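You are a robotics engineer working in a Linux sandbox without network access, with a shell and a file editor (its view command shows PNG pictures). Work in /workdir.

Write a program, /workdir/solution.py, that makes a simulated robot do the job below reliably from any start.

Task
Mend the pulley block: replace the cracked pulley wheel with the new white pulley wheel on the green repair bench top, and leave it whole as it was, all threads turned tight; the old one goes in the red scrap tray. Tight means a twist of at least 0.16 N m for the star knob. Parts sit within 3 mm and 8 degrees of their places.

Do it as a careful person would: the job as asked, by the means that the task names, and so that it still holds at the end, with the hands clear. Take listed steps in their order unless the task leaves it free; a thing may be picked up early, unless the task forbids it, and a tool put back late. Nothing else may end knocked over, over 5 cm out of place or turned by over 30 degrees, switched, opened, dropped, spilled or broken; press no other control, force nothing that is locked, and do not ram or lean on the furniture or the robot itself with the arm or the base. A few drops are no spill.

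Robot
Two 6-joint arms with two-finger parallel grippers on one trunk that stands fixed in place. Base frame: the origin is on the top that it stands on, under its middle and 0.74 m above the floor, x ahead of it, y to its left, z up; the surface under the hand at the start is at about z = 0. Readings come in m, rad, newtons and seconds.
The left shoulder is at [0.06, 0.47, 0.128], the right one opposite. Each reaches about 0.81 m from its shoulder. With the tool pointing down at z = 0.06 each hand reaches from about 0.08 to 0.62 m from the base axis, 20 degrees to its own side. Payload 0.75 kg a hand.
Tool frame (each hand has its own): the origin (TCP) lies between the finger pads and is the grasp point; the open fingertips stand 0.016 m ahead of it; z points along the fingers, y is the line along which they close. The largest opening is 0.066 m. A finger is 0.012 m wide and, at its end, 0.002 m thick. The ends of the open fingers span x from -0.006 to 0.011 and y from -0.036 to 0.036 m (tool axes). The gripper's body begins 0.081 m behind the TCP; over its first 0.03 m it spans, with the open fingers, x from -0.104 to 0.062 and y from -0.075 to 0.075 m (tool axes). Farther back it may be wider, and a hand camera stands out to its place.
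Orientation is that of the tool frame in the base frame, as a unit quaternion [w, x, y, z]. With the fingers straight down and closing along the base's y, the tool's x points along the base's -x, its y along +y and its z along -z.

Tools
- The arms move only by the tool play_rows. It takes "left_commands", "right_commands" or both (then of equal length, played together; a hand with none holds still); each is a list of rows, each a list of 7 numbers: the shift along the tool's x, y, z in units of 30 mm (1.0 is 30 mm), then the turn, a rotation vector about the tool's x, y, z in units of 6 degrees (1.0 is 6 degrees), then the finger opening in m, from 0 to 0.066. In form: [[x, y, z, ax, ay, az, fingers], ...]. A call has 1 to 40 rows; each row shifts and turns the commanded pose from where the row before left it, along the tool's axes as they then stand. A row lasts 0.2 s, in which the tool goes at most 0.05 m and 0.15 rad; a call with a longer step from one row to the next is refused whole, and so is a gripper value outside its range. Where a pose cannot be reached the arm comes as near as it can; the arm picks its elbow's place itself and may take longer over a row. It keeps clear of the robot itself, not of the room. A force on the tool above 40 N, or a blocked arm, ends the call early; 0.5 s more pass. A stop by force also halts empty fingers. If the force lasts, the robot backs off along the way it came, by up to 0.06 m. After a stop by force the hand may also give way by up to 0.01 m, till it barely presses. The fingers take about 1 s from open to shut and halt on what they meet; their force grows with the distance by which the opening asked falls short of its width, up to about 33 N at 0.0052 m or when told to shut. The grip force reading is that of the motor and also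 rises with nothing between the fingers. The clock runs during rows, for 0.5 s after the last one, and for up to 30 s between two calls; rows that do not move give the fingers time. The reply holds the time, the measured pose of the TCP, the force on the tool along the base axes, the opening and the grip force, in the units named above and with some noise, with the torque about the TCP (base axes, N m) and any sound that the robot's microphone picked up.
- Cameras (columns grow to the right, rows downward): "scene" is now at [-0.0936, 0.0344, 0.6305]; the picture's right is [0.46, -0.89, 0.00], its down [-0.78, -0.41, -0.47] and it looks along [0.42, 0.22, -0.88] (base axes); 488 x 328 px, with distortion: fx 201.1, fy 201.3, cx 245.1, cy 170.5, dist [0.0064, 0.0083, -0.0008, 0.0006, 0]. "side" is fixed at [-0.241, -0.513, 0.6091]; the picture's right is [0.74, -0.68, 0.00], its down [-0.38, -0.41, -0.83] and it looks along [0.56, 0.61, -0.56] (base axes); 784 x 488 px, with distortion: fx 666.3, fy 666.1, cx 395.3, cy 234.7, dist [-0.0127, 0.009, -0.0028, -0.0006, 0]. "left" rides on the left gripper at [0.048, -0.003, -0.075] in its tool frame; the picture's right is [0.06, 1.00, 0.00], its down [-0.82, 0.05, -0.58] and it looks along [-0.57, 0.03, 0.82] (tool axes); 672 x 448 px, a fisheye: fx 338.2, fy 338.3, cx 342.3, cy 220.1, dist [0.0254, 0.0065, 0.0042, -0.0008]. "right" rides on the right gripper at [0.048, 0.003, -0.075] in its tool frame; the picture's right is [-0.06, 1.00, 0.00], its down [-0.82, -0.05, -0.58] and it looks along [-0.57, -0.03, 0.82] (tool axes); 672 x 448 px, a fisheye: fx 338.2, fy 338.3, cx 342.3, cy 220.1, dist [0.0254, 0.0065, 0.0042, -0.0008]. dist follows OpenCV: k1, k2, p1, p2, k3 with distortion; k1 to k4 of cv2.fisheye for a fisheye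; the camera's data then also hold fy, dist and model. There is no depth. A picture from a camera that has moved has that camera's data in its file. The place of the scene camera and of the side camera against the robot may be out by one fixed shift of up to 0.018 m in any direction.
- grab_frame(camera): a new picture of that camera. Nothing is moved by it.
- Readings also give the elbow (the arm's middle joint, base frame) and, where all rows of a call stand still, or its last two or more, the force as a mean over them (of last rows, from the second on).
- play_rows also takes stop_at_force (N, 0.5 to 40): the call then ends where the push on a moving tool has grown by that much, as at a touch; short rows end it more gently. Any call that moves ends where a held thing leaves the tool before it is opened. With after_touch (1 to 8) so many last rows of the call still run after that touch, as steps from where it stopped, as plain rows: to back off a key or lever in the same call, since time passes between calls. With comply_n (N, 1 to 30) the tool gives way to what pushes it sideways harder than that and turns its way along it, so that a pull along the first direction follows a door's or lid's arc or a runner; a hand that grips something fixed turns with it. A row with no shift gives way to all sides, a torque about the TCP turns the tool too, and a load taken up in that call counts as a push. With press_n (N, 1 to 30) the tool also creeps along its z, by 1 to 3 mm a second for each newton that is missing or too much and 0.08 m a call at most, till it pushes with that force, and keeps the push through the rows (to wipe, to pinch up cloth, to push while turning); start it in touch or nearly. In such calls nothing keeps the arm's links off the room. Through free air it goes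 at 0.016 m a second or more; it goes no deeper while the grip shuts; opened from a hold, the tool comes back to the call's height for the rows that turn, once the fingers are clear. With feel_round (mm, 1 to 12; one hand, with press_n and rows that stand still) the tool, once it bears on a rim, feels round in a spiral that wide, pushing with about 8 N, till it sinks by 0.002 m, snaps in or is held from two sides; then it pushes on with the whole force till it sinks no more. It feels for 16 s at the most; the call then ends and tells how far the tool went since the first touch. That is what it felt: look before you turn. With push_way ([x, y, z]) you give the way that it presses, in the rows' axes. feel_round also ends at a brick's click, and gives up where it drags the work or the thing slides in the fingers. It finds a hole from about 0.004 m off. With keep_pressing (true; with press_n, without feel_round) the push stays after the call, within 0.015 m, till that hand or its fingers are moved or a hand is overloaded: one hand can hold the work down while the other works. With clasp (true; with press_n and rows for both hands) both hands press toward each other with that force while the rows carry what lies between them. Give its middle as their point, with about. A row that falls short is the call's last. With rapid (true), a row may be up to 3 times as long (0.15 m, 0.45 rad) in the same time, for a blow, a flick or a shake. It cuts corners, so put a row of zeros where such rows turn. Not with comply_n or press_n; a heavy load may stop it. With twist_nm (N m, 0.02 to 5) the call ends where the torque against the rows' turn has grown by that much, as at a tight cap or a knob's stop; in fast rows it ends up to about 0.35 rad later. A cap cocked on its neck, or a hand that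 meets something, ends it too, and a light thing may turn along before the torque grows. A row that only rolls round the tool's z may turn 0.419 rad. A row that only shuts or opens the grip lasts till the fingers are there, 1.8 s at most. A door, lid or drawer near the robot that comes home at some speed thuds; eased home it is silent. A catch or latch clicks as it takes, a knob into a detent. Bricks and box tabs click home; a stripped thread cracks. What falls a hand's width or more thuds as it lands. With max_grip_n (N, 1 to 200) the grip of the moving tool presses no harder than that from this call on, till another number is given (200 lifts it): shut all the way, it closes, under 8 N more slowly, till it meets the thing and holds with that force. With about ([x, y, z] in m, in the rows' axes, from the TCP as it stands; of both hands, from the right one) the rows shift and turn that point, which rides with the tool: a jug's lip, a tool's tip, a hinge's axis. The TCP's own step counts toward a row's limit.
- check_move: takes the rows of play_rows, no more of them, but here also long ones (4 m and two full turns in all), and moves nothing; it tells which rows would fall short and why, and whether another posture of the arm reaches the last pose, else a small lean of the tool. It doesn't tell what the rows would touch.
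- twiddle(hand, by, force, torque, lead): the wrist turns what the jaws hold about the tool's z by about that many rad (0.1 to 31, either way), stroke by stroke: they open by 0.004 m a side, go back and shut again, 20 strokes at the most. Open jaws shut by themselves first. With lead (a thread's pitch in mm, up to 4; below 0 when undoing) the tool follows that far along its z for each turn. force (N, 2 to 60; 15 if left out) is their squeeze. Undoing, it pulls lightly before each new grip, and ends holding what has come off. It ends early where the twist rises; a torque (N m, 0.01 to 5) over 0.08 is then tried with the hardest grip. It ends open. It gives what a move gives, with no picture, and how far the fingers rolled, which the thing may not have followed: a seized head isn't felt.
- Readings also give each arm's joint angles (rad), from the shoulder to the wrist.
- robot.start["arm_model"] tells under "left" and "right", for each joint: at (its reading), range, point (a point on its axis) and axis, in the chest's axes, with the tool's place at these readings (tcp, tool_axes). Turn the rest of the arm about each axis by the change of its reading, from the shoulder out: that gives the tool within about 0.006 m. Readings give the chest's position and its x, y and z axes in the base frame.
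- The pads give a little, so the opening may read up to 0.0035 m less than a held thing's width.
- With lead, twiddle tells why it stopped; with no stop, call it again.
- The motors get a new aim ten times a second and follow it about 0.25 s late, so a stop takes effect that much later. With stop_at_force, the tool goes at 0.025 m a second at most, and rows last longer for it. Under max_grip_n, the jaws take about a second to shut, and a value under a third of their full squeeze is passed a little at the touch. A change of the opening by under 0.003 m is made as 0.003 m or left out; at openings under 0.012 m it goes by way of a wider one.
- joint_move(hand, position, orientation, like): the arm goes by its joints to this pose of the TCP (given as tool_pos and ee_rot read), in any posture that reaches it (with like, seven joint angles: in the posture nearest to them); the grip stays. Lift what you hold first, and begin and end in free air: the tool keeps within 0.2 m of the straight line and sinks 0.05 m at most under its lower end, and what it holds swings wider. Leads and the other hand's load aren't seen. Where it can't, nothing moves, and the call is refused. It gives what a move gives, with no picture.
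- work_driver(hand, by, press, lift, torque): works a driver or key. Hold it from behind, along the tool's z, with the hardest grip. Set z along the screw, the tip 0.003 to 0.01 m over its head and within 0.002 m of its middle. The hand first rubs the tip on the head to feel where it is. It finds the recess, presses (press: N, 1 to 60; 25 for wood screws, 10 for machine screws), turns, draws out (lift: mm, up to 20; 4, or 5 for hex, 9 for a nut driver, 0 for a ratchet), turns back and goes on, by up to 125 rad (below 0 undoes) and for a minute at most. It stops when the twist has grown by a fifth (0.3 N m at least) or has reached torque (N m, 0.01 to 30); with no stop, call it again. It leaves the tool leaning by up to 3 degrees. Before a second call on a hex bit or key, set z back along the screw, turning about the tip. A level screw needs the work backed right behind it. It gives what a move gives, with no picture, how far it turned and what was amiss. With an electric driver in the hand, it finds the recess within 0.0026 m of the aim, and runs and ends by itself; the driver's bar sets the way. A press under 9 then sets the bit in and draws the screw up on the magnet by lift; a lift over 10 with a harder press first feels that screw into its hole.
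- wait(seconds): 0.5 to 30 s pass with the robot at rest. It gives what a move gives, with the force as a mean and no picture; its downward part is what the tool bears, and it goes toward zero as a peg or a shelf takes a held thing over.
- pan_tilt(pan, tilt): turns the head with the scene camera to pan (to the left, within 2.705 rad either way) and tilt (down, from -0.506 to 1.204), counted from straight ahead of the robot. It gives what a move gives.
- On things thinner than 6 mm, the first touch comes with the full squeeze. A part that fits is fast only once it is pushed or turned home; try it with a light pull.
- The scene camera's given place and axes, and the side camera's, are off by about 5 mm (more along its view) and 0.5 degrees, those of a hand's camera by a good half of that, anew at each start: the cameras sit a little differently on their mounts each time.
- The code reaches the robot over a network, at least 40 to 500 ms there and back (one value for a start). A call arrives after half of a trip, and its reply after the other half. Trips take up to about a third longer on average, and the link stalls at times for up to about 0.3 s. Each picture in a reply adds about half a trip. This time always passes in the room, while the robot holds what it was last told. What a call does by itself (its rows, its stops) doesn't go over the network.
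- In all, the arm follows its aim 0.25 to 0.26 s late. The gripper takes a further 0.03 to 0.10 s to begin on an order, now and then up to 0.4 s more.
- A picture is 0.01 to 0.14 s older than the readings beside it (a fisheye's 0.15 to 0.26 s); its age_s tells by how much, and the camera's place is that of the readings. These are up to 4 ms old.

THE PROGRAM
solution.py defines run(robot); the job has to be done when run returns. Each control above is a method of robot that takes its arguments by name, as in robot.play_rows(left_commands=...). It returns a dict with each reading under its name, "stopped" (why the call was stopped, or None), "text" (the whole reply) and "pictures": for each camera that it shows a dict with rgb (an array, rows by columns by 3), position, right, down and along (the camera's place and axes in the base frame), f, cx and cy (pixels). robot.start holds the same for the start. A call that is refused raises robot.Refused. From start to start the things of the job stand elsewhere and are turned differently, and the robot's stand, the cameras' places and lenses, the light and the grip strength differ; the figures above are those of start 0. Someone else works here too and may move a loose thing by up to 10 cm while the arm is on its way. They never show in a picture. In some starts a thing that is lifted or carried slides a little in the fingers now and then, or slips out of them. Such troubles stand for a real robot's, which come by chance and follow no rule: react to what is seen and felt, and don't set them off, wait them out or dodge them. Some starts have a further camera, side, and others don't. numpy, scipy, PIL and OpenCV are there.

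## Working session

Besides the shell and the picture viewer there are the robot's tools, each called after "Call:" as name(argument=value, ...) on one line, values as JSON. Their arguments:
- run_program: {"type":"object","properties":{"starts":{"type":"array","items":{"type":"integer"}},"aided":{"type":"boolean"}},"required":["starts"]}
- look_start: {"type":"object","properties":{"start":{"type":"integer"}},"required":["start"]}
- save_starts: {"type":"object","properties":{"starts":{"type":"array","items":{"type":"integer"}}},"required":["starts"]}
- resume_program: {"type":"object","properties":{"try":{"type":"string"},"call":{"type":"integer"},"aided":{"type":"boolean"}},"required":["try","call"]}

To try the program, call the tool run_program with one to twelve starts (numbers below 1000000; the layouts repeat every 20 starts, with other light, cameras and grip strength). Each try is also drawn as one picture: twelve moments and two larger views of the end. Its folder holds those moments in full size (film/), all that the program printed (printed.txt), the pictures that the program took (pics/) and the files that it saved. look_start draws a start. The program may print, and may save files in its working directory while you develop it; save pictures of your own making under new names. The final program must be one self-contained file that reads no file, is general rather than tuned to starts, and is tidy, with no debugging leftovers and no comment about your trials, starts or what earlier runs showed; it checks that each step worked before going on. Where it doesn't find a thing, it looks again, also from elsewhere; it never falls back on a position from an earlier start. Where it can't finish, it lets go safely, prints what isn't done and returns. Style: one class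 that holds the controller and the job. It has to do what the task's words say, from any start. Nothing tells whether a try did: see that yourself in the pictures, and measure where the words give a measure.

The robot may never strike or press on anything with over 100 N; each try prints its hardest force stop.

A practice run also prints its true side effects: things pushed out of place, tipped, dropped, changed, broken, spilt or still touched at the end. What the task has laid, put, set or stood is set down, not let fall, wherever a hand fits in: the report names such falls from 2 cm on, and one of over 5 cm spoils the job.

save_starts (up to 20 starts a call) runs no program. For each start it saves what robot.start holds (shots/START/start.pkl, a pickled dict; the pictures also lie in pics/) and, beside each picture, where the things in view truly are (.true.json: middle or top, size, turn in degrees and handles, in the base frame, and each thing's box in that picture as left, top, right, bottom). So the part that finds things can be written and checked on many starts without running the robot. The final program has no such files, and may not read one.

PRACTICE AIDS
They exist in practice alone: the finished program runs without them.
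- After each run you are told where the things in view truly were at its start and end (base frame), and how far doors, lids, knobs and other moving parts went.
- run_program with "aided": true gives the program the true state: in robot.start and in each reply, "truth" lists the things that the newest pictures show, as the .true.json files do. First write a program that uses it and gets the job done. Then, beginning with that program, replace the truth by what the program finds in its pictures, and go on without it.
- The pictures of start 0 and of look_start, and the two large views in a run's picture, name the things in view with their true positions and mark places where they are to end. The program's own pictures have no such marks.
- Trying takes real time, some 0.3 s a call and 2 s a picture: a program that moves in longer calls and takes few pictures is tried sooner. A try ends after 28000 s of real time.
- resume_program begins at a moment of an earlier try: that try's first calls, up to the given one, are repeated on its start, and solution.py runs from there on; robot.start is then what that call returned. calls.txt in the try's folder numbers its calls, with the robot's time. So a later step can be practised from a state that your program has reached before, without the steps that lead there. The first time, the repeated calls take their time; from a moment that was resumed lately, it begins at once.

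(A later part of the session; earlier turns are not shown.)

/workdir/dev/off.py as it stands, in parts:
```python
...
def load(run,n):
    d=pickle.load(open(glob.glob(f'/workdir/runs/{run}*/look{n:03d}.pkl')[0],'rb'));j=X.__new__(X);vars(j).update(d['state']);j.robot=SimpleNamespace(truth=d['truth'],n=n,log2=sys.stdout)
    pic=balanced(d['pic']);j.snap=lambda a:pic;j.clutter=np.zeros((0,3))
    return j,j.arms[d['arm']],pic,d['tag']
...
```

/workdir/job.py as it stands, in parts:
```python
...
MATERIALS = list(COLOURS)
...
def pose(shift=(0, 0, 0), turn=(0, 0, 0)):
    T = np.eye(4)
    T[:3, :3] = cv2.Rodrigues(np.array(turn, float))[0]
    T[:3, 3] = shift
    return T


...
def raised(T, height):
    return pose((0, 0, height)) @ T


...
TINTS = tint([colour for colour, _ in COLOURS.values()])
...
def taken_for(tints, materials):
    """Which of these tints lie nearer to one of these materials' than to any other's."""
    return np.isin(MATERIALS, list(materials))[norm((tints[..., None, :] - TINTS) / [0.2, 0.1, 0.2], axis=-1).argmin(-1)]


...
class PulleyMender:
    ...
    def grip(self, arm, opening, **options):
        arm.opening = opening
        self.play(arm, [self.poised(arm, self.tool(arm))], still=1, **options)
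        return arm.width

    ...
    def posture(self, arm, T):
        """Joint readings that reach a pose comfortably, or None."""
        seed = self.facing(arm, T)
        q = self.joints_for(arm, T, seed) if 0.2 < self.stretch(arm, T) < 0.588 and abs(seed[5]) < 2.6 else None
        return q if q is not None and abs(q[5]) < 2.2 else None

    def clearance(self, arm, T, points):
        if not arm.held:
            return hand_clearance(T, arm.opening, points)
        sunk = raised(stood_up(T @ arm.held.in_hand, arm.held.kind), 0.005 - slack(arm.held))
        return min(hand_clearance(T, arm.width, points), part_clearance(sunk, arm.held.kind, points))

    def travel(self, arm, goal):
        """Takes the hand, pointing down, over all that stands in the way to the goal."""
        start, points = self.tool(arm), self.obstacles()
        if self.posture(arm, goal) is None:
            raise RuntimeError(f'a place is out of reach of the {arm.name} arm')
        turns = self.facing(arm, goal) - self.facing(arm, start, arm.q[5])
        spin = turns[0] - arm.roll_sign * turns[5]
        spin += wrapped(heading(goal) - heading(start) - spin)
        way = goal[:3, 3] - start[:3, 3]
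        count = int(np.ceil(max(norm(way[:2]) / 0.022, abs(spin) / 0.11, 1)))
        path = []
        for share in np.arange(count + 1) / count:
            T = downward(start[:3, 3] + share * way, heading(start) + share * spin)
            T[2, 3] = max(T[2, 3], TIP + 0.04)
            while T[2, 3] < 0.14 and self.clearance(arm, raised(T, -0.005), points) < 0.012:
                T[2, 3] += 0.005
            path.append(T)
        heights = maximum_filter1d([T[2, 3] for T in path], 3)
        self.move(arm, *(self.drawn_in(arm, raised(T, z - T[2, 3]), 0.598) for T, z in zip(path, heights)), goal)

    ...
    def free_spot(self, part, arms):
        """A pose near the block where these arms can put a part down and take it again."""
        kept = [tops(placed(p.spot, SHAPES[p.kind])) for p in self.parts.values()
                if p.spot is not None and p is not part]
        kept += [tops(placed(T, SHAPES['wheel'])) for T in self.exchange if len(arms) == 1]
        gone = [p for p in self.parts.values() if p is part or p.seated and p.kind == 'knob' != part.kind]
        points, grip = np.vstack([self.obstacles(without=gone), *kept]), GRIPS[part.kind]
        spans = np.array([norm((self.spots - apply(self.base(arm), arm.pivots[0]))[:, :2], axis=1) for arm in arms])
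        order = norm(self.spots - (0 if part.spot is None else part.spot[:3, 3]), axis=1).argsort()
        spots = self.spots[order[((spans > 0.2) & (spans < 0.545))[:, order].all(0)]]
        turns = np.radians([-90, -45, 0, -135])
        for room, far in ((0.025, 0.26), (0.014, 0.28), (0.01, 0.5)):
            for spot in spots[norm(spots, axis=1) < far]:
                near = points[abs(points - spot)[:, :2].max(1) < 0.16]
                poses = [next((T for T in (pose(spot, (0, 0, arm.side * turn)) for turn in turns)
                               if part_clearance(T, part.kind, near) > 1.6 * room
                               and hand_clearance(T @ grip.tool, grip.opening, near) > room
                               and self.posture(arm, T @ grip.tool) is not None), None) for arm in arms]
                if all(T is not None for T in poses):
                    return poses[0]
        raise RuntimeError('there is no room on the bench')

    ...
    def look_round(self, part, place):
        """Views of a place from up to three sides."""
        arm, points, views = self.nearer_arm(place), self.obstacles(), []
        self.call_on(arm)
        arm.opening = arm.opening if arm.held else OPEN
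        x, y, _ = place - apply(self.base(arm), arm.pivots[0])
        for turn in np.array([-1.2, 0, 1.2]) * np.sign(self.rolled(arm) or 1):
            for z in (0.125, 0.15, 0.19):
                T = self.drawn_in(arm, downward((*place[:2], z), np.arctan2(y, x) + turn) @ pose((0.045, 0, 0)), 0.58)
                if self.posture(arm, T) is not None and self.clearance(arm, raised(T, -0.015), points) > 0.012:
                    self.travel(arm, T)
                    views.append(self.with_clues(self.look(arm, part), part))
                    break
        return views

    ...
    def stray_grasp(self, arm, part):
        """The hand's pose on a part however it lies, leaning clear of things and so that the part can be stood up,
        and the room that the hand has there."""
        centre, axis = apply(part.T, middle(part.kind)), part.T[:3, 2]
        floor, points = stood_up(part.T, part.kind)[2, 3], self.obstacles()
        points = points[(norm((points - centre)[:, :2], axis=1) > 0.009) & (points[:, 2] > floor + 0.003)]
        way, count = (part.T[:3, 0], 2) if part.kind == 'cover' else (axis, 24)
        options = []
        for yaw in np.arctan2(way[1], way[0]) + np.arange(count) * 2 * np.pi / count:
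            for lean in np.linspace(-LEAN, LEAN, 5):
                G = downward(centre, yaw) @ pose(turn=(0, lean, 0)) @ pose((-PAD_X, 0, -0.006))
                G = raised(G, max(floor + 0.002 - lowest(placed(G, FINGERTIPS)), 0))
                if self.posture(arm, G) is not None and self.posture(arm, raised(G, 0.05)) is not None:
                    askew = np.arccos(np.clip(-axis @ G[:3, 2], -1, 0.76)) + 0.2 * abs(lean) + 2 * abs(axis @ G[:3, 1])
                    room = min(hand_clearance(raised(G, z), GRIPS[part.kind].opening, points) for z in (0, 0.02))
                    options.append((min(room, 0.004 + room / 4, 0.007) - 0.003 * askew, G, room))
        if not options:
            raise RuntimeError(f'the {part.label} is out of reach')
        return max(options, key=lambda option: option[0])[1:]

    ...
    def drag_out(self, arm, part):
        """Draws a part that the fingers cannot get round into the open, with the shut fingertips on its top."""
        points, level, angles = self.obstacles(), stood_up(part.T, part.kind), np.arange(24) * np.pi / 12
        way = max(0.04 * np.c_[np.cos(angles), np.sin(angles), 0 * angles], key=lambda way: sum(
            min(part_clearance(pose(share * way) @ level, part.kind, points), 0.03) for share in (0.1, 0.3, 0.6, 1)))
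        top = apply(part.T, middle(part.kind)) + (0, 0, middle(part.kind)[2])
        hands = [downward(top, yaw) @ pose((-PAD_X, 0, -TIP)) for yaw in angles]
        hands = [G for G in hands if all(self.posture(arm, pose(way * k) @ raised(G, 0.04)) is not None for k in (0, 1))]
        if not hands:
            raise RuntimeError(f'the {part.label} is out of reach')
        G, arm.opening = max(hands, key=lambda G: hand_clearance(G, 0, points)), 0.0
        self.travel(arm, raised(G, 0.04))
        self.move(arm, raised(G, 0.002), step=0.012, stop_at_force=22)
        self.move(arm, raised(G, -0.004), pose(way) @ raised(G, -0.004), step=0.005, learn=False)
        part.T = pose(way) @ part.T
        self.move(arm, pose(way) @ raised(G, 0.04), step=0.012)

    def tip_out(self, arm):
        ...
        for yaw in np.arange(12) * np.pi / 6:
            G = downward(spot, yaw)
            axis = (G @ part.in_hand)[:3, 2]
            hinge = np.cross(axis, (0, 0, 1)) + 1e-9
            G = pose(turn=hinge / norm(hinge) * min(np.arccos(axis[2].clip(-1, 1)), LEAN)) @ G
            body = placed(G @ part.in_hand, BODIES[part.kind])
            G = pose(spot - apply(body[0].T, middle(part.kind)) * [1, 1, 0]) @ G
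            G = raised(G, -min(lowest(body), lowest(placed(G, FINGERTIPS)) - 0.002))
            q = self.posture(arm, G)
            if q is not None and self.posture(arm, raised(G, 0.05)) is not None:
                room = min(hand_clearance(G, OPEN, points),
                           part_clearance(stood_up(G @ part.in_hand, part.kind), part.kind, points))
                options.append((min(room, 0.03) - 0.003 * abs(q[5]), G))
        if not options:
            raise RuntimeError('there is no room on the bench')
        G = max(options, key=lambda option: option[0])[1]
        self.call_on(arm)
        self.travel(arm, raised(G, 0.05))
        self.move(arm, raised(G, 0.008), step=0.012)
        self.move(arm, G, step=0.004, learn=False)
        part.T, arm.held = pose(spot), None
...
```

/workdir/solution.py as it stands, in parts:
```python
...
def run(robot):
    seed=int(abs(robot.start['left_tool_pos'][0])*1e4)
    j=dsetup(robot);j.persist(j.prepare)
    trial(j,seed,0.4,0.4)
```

```bash
cd /workdir && K='DROP|FOUND|FAILED|stray room|tipped|NO ROOM|MISPL|dragged|False'; for s in 81 82 83 84 87 88 89; do echo == $s; grep -E "$K" runs/027_start$s/log.txt | grep -v -E 'fast False|stroke' | cut -c1-105 | sed 's/TRUTH.*//; s/\[(\[.*//' ; done | head -210
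```

```text
== 81
  82 DROP knob 56
  98 stands False [0.44, 0.47, 0.28]
  98 stray room 53.5
  108 tipped out, lean 35 tcp [-155.37  124.67   75.6 ] w 0.0551 F [0.0, -0.8, -3.5] q6 1.43
  114 stands False [0.29, 0.24, 0.27]
  114 stray room 55.9
  124 tipped out, lean 35 tcp [-164.22  114.64   79.78] w 0.0598 F [0.6, 0.0, -3.5] q6 1.17
  130 FOUND knob  [-172.48  124.37    0.08] 
  150 DROP washer 82
  160 FOUND washer  [-83.86 -40.39  -0.24] 
  183 DROP washer 42
  199 FOUND washer  [-76.87  77.48  -0.29] 
  222 DROP cover 56
  238 FOUND cover  [-92.74  10.69   0.81] 
  259 DROP spacer 81
  275 FOUND spacer  [ 71.45 -18.89  -0.16] 
  292 MISPLACED tray [-114.93 -189.59   -0.  ] -> [-115.96 -260.59   -0.  ]
  300 DROP cracked wheel 58
  307 FOUND cracked wheel seated [ -0.08 -43.15  26.87] 
  340 DROP new wheel 85
  350 FOUND new wheel  [75.17 -6.37 -1.09] 
  373 MISPLACED spacer [ 66.64 173.48  -0.32] -> [  8.6  144.05  -0.32]
  393 MISPLACED cover [-101.59  101.73    0.25] -> [-126.78  177.57    0.25]
  418 MISPLACED washer [-90.4  -42.54  -0.32] -> [-148.8   -14.9    -0.32]
  469 DROP knob 68
  478 FOUND knob  [116.28 120.79   0.2 ] 
  528 MISPLACED knob [ -6.81 185.44   0.71] -> [-61.94 128.32   0.71]
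== 82
  50 DROP knob 64
  65 NO ROOM knob [  8.8  -17.44  61.85]
  65 stray room 8.5
  75 tipped out, lean 17 tcp [ 62.6  241.42  74.13] w 0.0552 F [0.5, 0.1, -3.3] q6 -1.13
  81 FOUND knob  [ 65.71 247.17   0.03] 
  120 DROP knob 69
  145 stands False [0.39, 0.32, 0.24]
  145 stray room 13.5
  156 tipped out, lean 34 tcp [ 33.02 313.57  70.96] w 0.0594 F [0.1, 0.4, -5.0] q6 0.79
  162 stands False [0.52, 0.31, 0.27]
  162 stray room 71.3
  172 tipped out, lean 35 tcp [ 29.56 304.99  77.98] w 0.0598 F [1.1, 0.6, -4.0] q6 1.94
  178 FOUND knob  [ 27.78 306.29   0.1 ] 
  217 DROP washer 81
  227 NO ROOM washer [-46.65 -14.1    0.07]
  227 stray room 6.6
  240 tipped out, lean 17 tcp [ 28.66 306.11  70.12] w 0.0456 F [0.5, -1.0, -4.7] q6 -0.11
  246 FOUND washer  [ 29.35 309.04   0.05] 
  282 DROP spacer 65
  292 FOUND spacer  [-70.74 -10.32  -0.14] 
  306 MISPLACED tray [-115.76 -210.52    0.  ] -> [ -48.21 -218.61    0.  ]
  316 DROP cracked wheel 59
  323 FOUND cracked wheel seated [  0.45 -42.67  26.48] []
  334 locate tray False [ -48.21 -218.61    0.  ] change [0. 0. 0. 0.] [0.11, 0.0]
  346 stands False [0.2, 0.31, 0.39]
  346 FOUND tray  [-115.21 -211.52    2.  ] []
  356 MISPLACED new wheel [-96.74  96.77   0.  ] -> [-152.47   17.78    0.  ]
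  384 FOUND new wheel  [-90.28  57.34  -1.1 ] []
  446 NO ROOM cover [65.54 -1.43 -0.49]
  446 stray room -2.5
  450 dragged [105.54  -1.43  -0.49]
  456 FOUND cover  [96.33 -3.69 -0.75] 
  483 MISPLACED washer [-90.14   2.72  -0.4 ] -> [-131.68  -59.82   -0.4 ]
  495 DROP washer 65
  505 FOUND washer  [-60.84  -8.64  -0.22] 
  525 MISPLACED washer [-90.53 -65.23  -0.18] -> [ -65.19 -127.65   -0.18]
  527 locate washer False [ -65.19 -127.65   -0.18] change [0. 0. 0. 0.] [0.0, 0.0]
  541 FOUND washer  [-89.44 -65.37  -0.15] 
  561 MISPLACED knob [ 63.81 162.17  -0.78] -> [ 99.56 211.93  -0.78]
  570 DROP knob 61
  580 FOUND knob  [ 59.95 148.33  -0.15] 
== 83
  149 MISPLACED tray [  93.91 -199.81   -0.  ] -> [  26.26 -232.39   -0.  ]
  156 DROP cracked wheel 49
  163 FOUND cracked wheel seated [ -0.07 -43.52  27.34] 
  187 MISPLACED new wheel [119.39 -30.3   -0.  ] -> [196.79   4.88  -0.  ]
  223 DROP spacer 68
  239 FOUND spacer  [ 45.75 119.54  -0.27] 
  266 DROP cover 60
  282 FOUND cover  [-102.85  -82.32   -0.55] 
  302 MISPLACED washer [ 77.72 136.03   0.28] -> [ 84.61 228.19   0.28]
  304 locate washer False [ 84.61 228.19   0.28] change [0. 0. 0. 0.] [0.0, 0.0, 0.0]
  316 FOUND washer  [ 78.28 135.52  -0.08] 
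  337 MISPLACED washer [-66.44 147.39  -0.46] -> [-69.05 223.6   -0.46]
  356 MISPLACED knob [114.37  63.25   0.84] -> [61.53 94.02  0.84]
  410 DROP knob 55
  420 FOUND knob  [-82.53  67.79   0.08] 
== 84
  81 DROP knob 72
  97 stands False [0.31, 0.28, 0.33]
  97 stray room 19.1
  108 tipped out, lean 35 tcp [149.42 163.88  80.05] w 0.0597 F [0.5, -0.4, -4.6] q6 0.59
  114 FOUND knob  [140.95 168.3   -0.17] 
  150 DROP washer 73
  165 FOUND washer  [56.08 56.8  -0.16] 
  180 FOUND washer  [55.74 58.79 -0.07] 
  229 MISPLACED tray [  74.46 -220.1    -0.  ] -> [ 152.5  -160.54   -0.  ]
  236 DROP cracked wheel 59
  243 FOUND cracked wheel seated [ -0.38 -42.63  26.64] 
  254 locate tray False [ 152.5  -160.54   -0.  ] change [0. 0. 0. 0.] [0.0]
  272 FOUND tray  [  70.68 -217.09   -0.27] 
  282 MISPLACED new wheel [-21.96 193.11  -0.  ] -> [-65.44 264.64  -0.  ]
  367 MISPLACED cover [114.04  18.29  -0.17] -> [116.26 115.31  -0.17]
  395 MISPLACED washer [-90.5   -6.3   -0.19] -> [-145.09  -40.47   -0.19]
  416 MISPLACED washer [186.15  78.92   0.08] -> [111.08  23.45   0.08]
  440 MISPLACED knob [-114.83  125.23    0.52] -> [-83.15 183.78   0.52]
  442 locate knob False [-83.15 183.78   0.52] change [0. 0. 0. 0.] [0.0, 0.0]
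  454 FOUND knob  [-114.92  124.87    0.4 ] 
  459 DROP knob 73
  474 FOUND knob  [-93.49  94.65   0.1 ] 
  583 DROP knob 49
  593 FOUND knob  [ 54.21 135.99  -0.11] 
== 87
  48 DROP knob 55
  63 stands False [0.33, 0.27, 0.28]
  63 stray room 13.8
  73 tipped out, lean 35 tcp [-155.55  118.43   76.2 ] w 0.0617 F [0.2, 0.2, -5.6] q6 1.07
  79 stands False [0.33, 0.3, 0.17]
  79 stray room 25.2
  89 tipped out, lean 35 tcp [-162.85  114.98   81.19] w 0.0597 F [-0.8, -1.6, -3.2] q6 -0.34
  95 FOUND knob  [-160.45  126.67    0.46] 
  146 DROP washer 78
  166 FOUND washer  [-94.18  13.57  -0.07] 
  227 MISPLACED tray [  98.01 -244.34   -0.  ] -> [ 161.87 -250.65   -0.  ]
  235 DROP cracked wheel 56
  242 FOUND cracked wheel seated [ -0.52 -44.12  26.93] 
  256 locate tray False [ 161.87 -250.65   -0.  ] change [0. 0. 0. 0.] [0.0, 0.34]
  268 FOUND tray  [  95.82 -242.08   -1.14] 
  299 MISPLACED spacer [ 78.12 210.79  -0.41] -> [130.72 174.28  -0.41]
  325 MISPLACED cover [-101.12  -89.76    0.47] -> [ -55.85 -174.42    0.47]
  368 DROP washer 42
  378 FOUND washer  [-91.72 175.29  -0.26] 
  436 MISPLACED washer [-186.62  101.21    0.15] -> [-213.26   30.26    0.15]
  438 locate washer False [-213.26   30.26    0.15] change [0. 0. 0. 0.] [0.0, 0.21, 0.0, 0.0]
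  448 FOUND washer  [-186.42  100.7    -0.07] 
  454 DROP washer 78
  469 FOUND washer  [-148.09   87.43   -0.2 ] 
  499 DROP knob 80
  514 FOUND knob  [-128.98  136.83    0.25] 
  558 MISPLACED knob [ 90.95 137.46   0.1 ] -> [ 66.14 220.02   0.1 ]
  562 locate knob False [ 66.14 220.02   0.1 ] change [0. 0. 0. 0.] [0.0, 0.0, 0.0, 0.23]
  574 FOUND knob  [ 91.26 137.14  -0.2 ] 
  579 DROP knob 67
  589 FOUND knob  [ 79.66 126.99  -0.03] 
== 88
  50 DROP knob 51
  64 stands False [0.56, 0.55]
  64 stray room 26.4
  77 tipped out, lean 35 tcp [-155.35   78.94   74.75] w 0.0554 F [-1.1, -1.1, -3.6] q6 1.49
  83 stands False [0.23, 0.32, 0.26]
  83 stray room 51.5
  94 tipped out, lean 35 tcp [-162.06   66.38   76.99] w 0.0588 F [-0.2, -0.7, -5.3] q6 -1.59
  100 stands False [0.27, 0.25, 0.3]
  100 stray room 43.2
  111 tipped out, lean 35 tcp [-162.68   66.68   80.49] w 0.0598 F [-0.3, -0.3, -3.8] q6 -1.58
  117 FOUND knob  [-156.18   74.78    0.15] 
  222 MISPLACED tray [-101.04 -194.18   -0.  ] -> [-114.67 -270.16   -0.  ]
  265 DROP new wheel 58
  281 FOUND new wheel  [ 33.92 218.66  -1.65] 
  304 MISPLACED spacer [  5.97 173.78  -0.33] -> [56.45 93.72 -0.33]
  312 DROP spacer 73
  328 FOUND spacer  [  4.58 143.33  -0.22] 
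  374 MISPLACED washer [ 78.12 137.21  -0.1 ] -> [ 10.49 147.55  -0.1 ]
  381 DROP washer 41
  391 FOUND washer  [ 77.16 139.49  -0.25] 
  419 DROP washer 79
  429 FOUND washer  [-49.5  119.61  -0.25] 
  449 MISPLACED knob [-113.85    4.79    0.38] -> [-191.72    8.89    0.38]
  498 MISPLACED knob [-115.24   86.6     0.43] -> [-208.93  102.18    0.43]
  502 locate knob False [-208.93  102.18    0.43] change [0. 0. 0. 0.] [0.0, 0.0, 0.0]
  514 FOUND knob  [-115.16   85.68    0.13] 
== 89
  98 DROP washer 83
  108 FOUND washer  [-83.29 -41.84  -0.23] 
  144 DROP cover 64
  160 stands False [0.57, 0.7, 0.51]
  160 stray room 22.3
  170 tipped out, lean 0 tcp [ 93.22 303.64  68.49] w 0.0515 F [0.9, -0.9, -4.2] q6 -0.08
  176 FOUND cover  [ 88.7  306.42  -0.13] 
  204 MISPLACED tray [ -82.7  -204.64   -0.  ] -> [-131.28 -269.97   -0.  ]
  235 DROP new wheel 50
  251 FOUND new wheel  [-129.7   263.17   -1.31] 
  310 DROP cover 84
  320 NO ROOM cover [-65.92  64.48   0.11]
  320 stray room -4.6
  324 dragged [-85.92  99.13   0.11]
  330 FOUND cover  [-83.3   93.39  -0.07] 
  384 MISPLACED knob [ 66.16 159.88  -0.09] -> [114.66  82.46  -0.09]
  426 MISPLACED knob [-41.34 231.83   0.56] -> [-74.82 180.61   0.56]
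```

```bash
cd /workdir && python - <<'EOF'
s=open('job.py').read()
def rep(a,b,n=1):
    global s
    assert s.count(a)==n,(s.count(a),a)
    s=s.replace(a,b)
rep("""    return np.isin(MATERIALS, list(materials))[norm((tints[..., None, :] - TINTS) / [0.2, 0.1, 0.2], axis=-1).argmin(-1)]
""","""    nearest = norm((tints[..., None, :] - TINTS) / [0.2, 0.1, 0.2], axis=-1).argmin(-1)
    return np.isin(MATERIALS, list(materials))[nearest]
""")
rep("""        hands = [G for G in hands if all(self.posture(arm, pose(way * k) @ raised(G, 0.04)) is not None for k in (0, 1))]
""","""        hands = [G for G in hands if self.can_reach(arm, raised(G, 0.04), pose(way) @ raised(G, 0.04))]
""")
rep("if self.posture(arm, G) is not None and self.posture(arm, raised(G, 0.05)) is not None:","if self.can_reach(arm, G, raised(G, 0.05)):")
rep("if self.posture(arm, T) is not None and self.clearance","if self.can_reach(arm, T) and self.clearance")
rep("and self.posture(arm, T @ grip.tool) is not None), None)","and self.can_reach(arm, T @ grip.tool)), None)")
rep("if self.posture(arm, goal) is None:","if not self.can_reach(arm, goal):")
rep("""            q = self.posture(arm, G)
            if q is not None and self.posture(arm, raised(G, 0.05)) is not None:
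""","""            if self.can_reach(arm, G, raised(G, 0.05)):
""")
rep("options.append((min(room, 0.03) - 0.003 * abs(q[5]), G))","options.append((min(room, 0.03) - 0.003 * abs(self.posture(arm, G)[5]), G))")
rep("""    def clearance(self, arm, T, points):""","""    def can_reach(self, arm, *poses):
        return all(self.posture(arm, T) is not None for T in poses)

    def clearance(self, arm, T, points):""")
open('job.py','w').write(s)
import pickle,glob
f=sorted(glob.glob('runs/027_start81/look*.pkl'))[-1]
import sys;sys.path[:0]=['dev'];import exp3
for t in pickle.load(open(f,'rb'))['truth']:
    if 'knob' in t['name']: print(t)
EOF
for s in 81 82 83 84 87 88 89; do grep -B4 -E 'locate knob True \[.* 71\.' runs/027_start$s/log.txt | grep stroke | awk '{printf "%s/%s ", $6, $NF} END {print ""}'; done
```

```text
{'name': 'star knob', 'centre': [0.25, 0.101, 0.084], 'size': [0.041, 0.036, 0.027], 'yaw': 91.0, 'tilt': 0, 'foot_top_z': [0.071, 0.098]}
{'name': 'star knob', 'centre': [0.25, 0.015, 0.084], 'size': [0.041, 0.036, 0.027], 'yaw': 92.0, 'tilt': 0, 'foot_top_z': [0.071, 0.098]}
5.97/0.23 5.98/0.26 5.98/0.29 5.99/0.33 5.98/0.28 5.99/0.3 6.00/0.3 6.01/0.38 

5.96/0.19 5.96/0.26 5.97/0.23 5.98/0.31 5.97/0.24 5.98/0.28 5.98/0.28 5.99/0.36 

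5.96/0.21 5.97/0.24 5.97/0.31 5.98/0.33 5.96/0.21 5.97/0.23 5.98/0.28 5.99/0.31 

5.97/0.23 5.98/0.26 5.98/0.29 5.99/0.31 
```

```bash
cd /workdir && awk 'length>120{print FILENAME": "FNR}' job.py; cp job.py dev/job_v9.py; cp job.py dev/exp3.py dev/drop.py frozen/ && sed -i 's/trial(j,seed,0.4,0.4)/trial(j,seed,0.55,0.25,0.04,0.13)/' solution.py; cd dev && python fake.py 3
```

```text
3 left need [False, False] [array([-102.,    6.])] [array([-102.,    6.]), array([-102.,    6.])] 2.8
```

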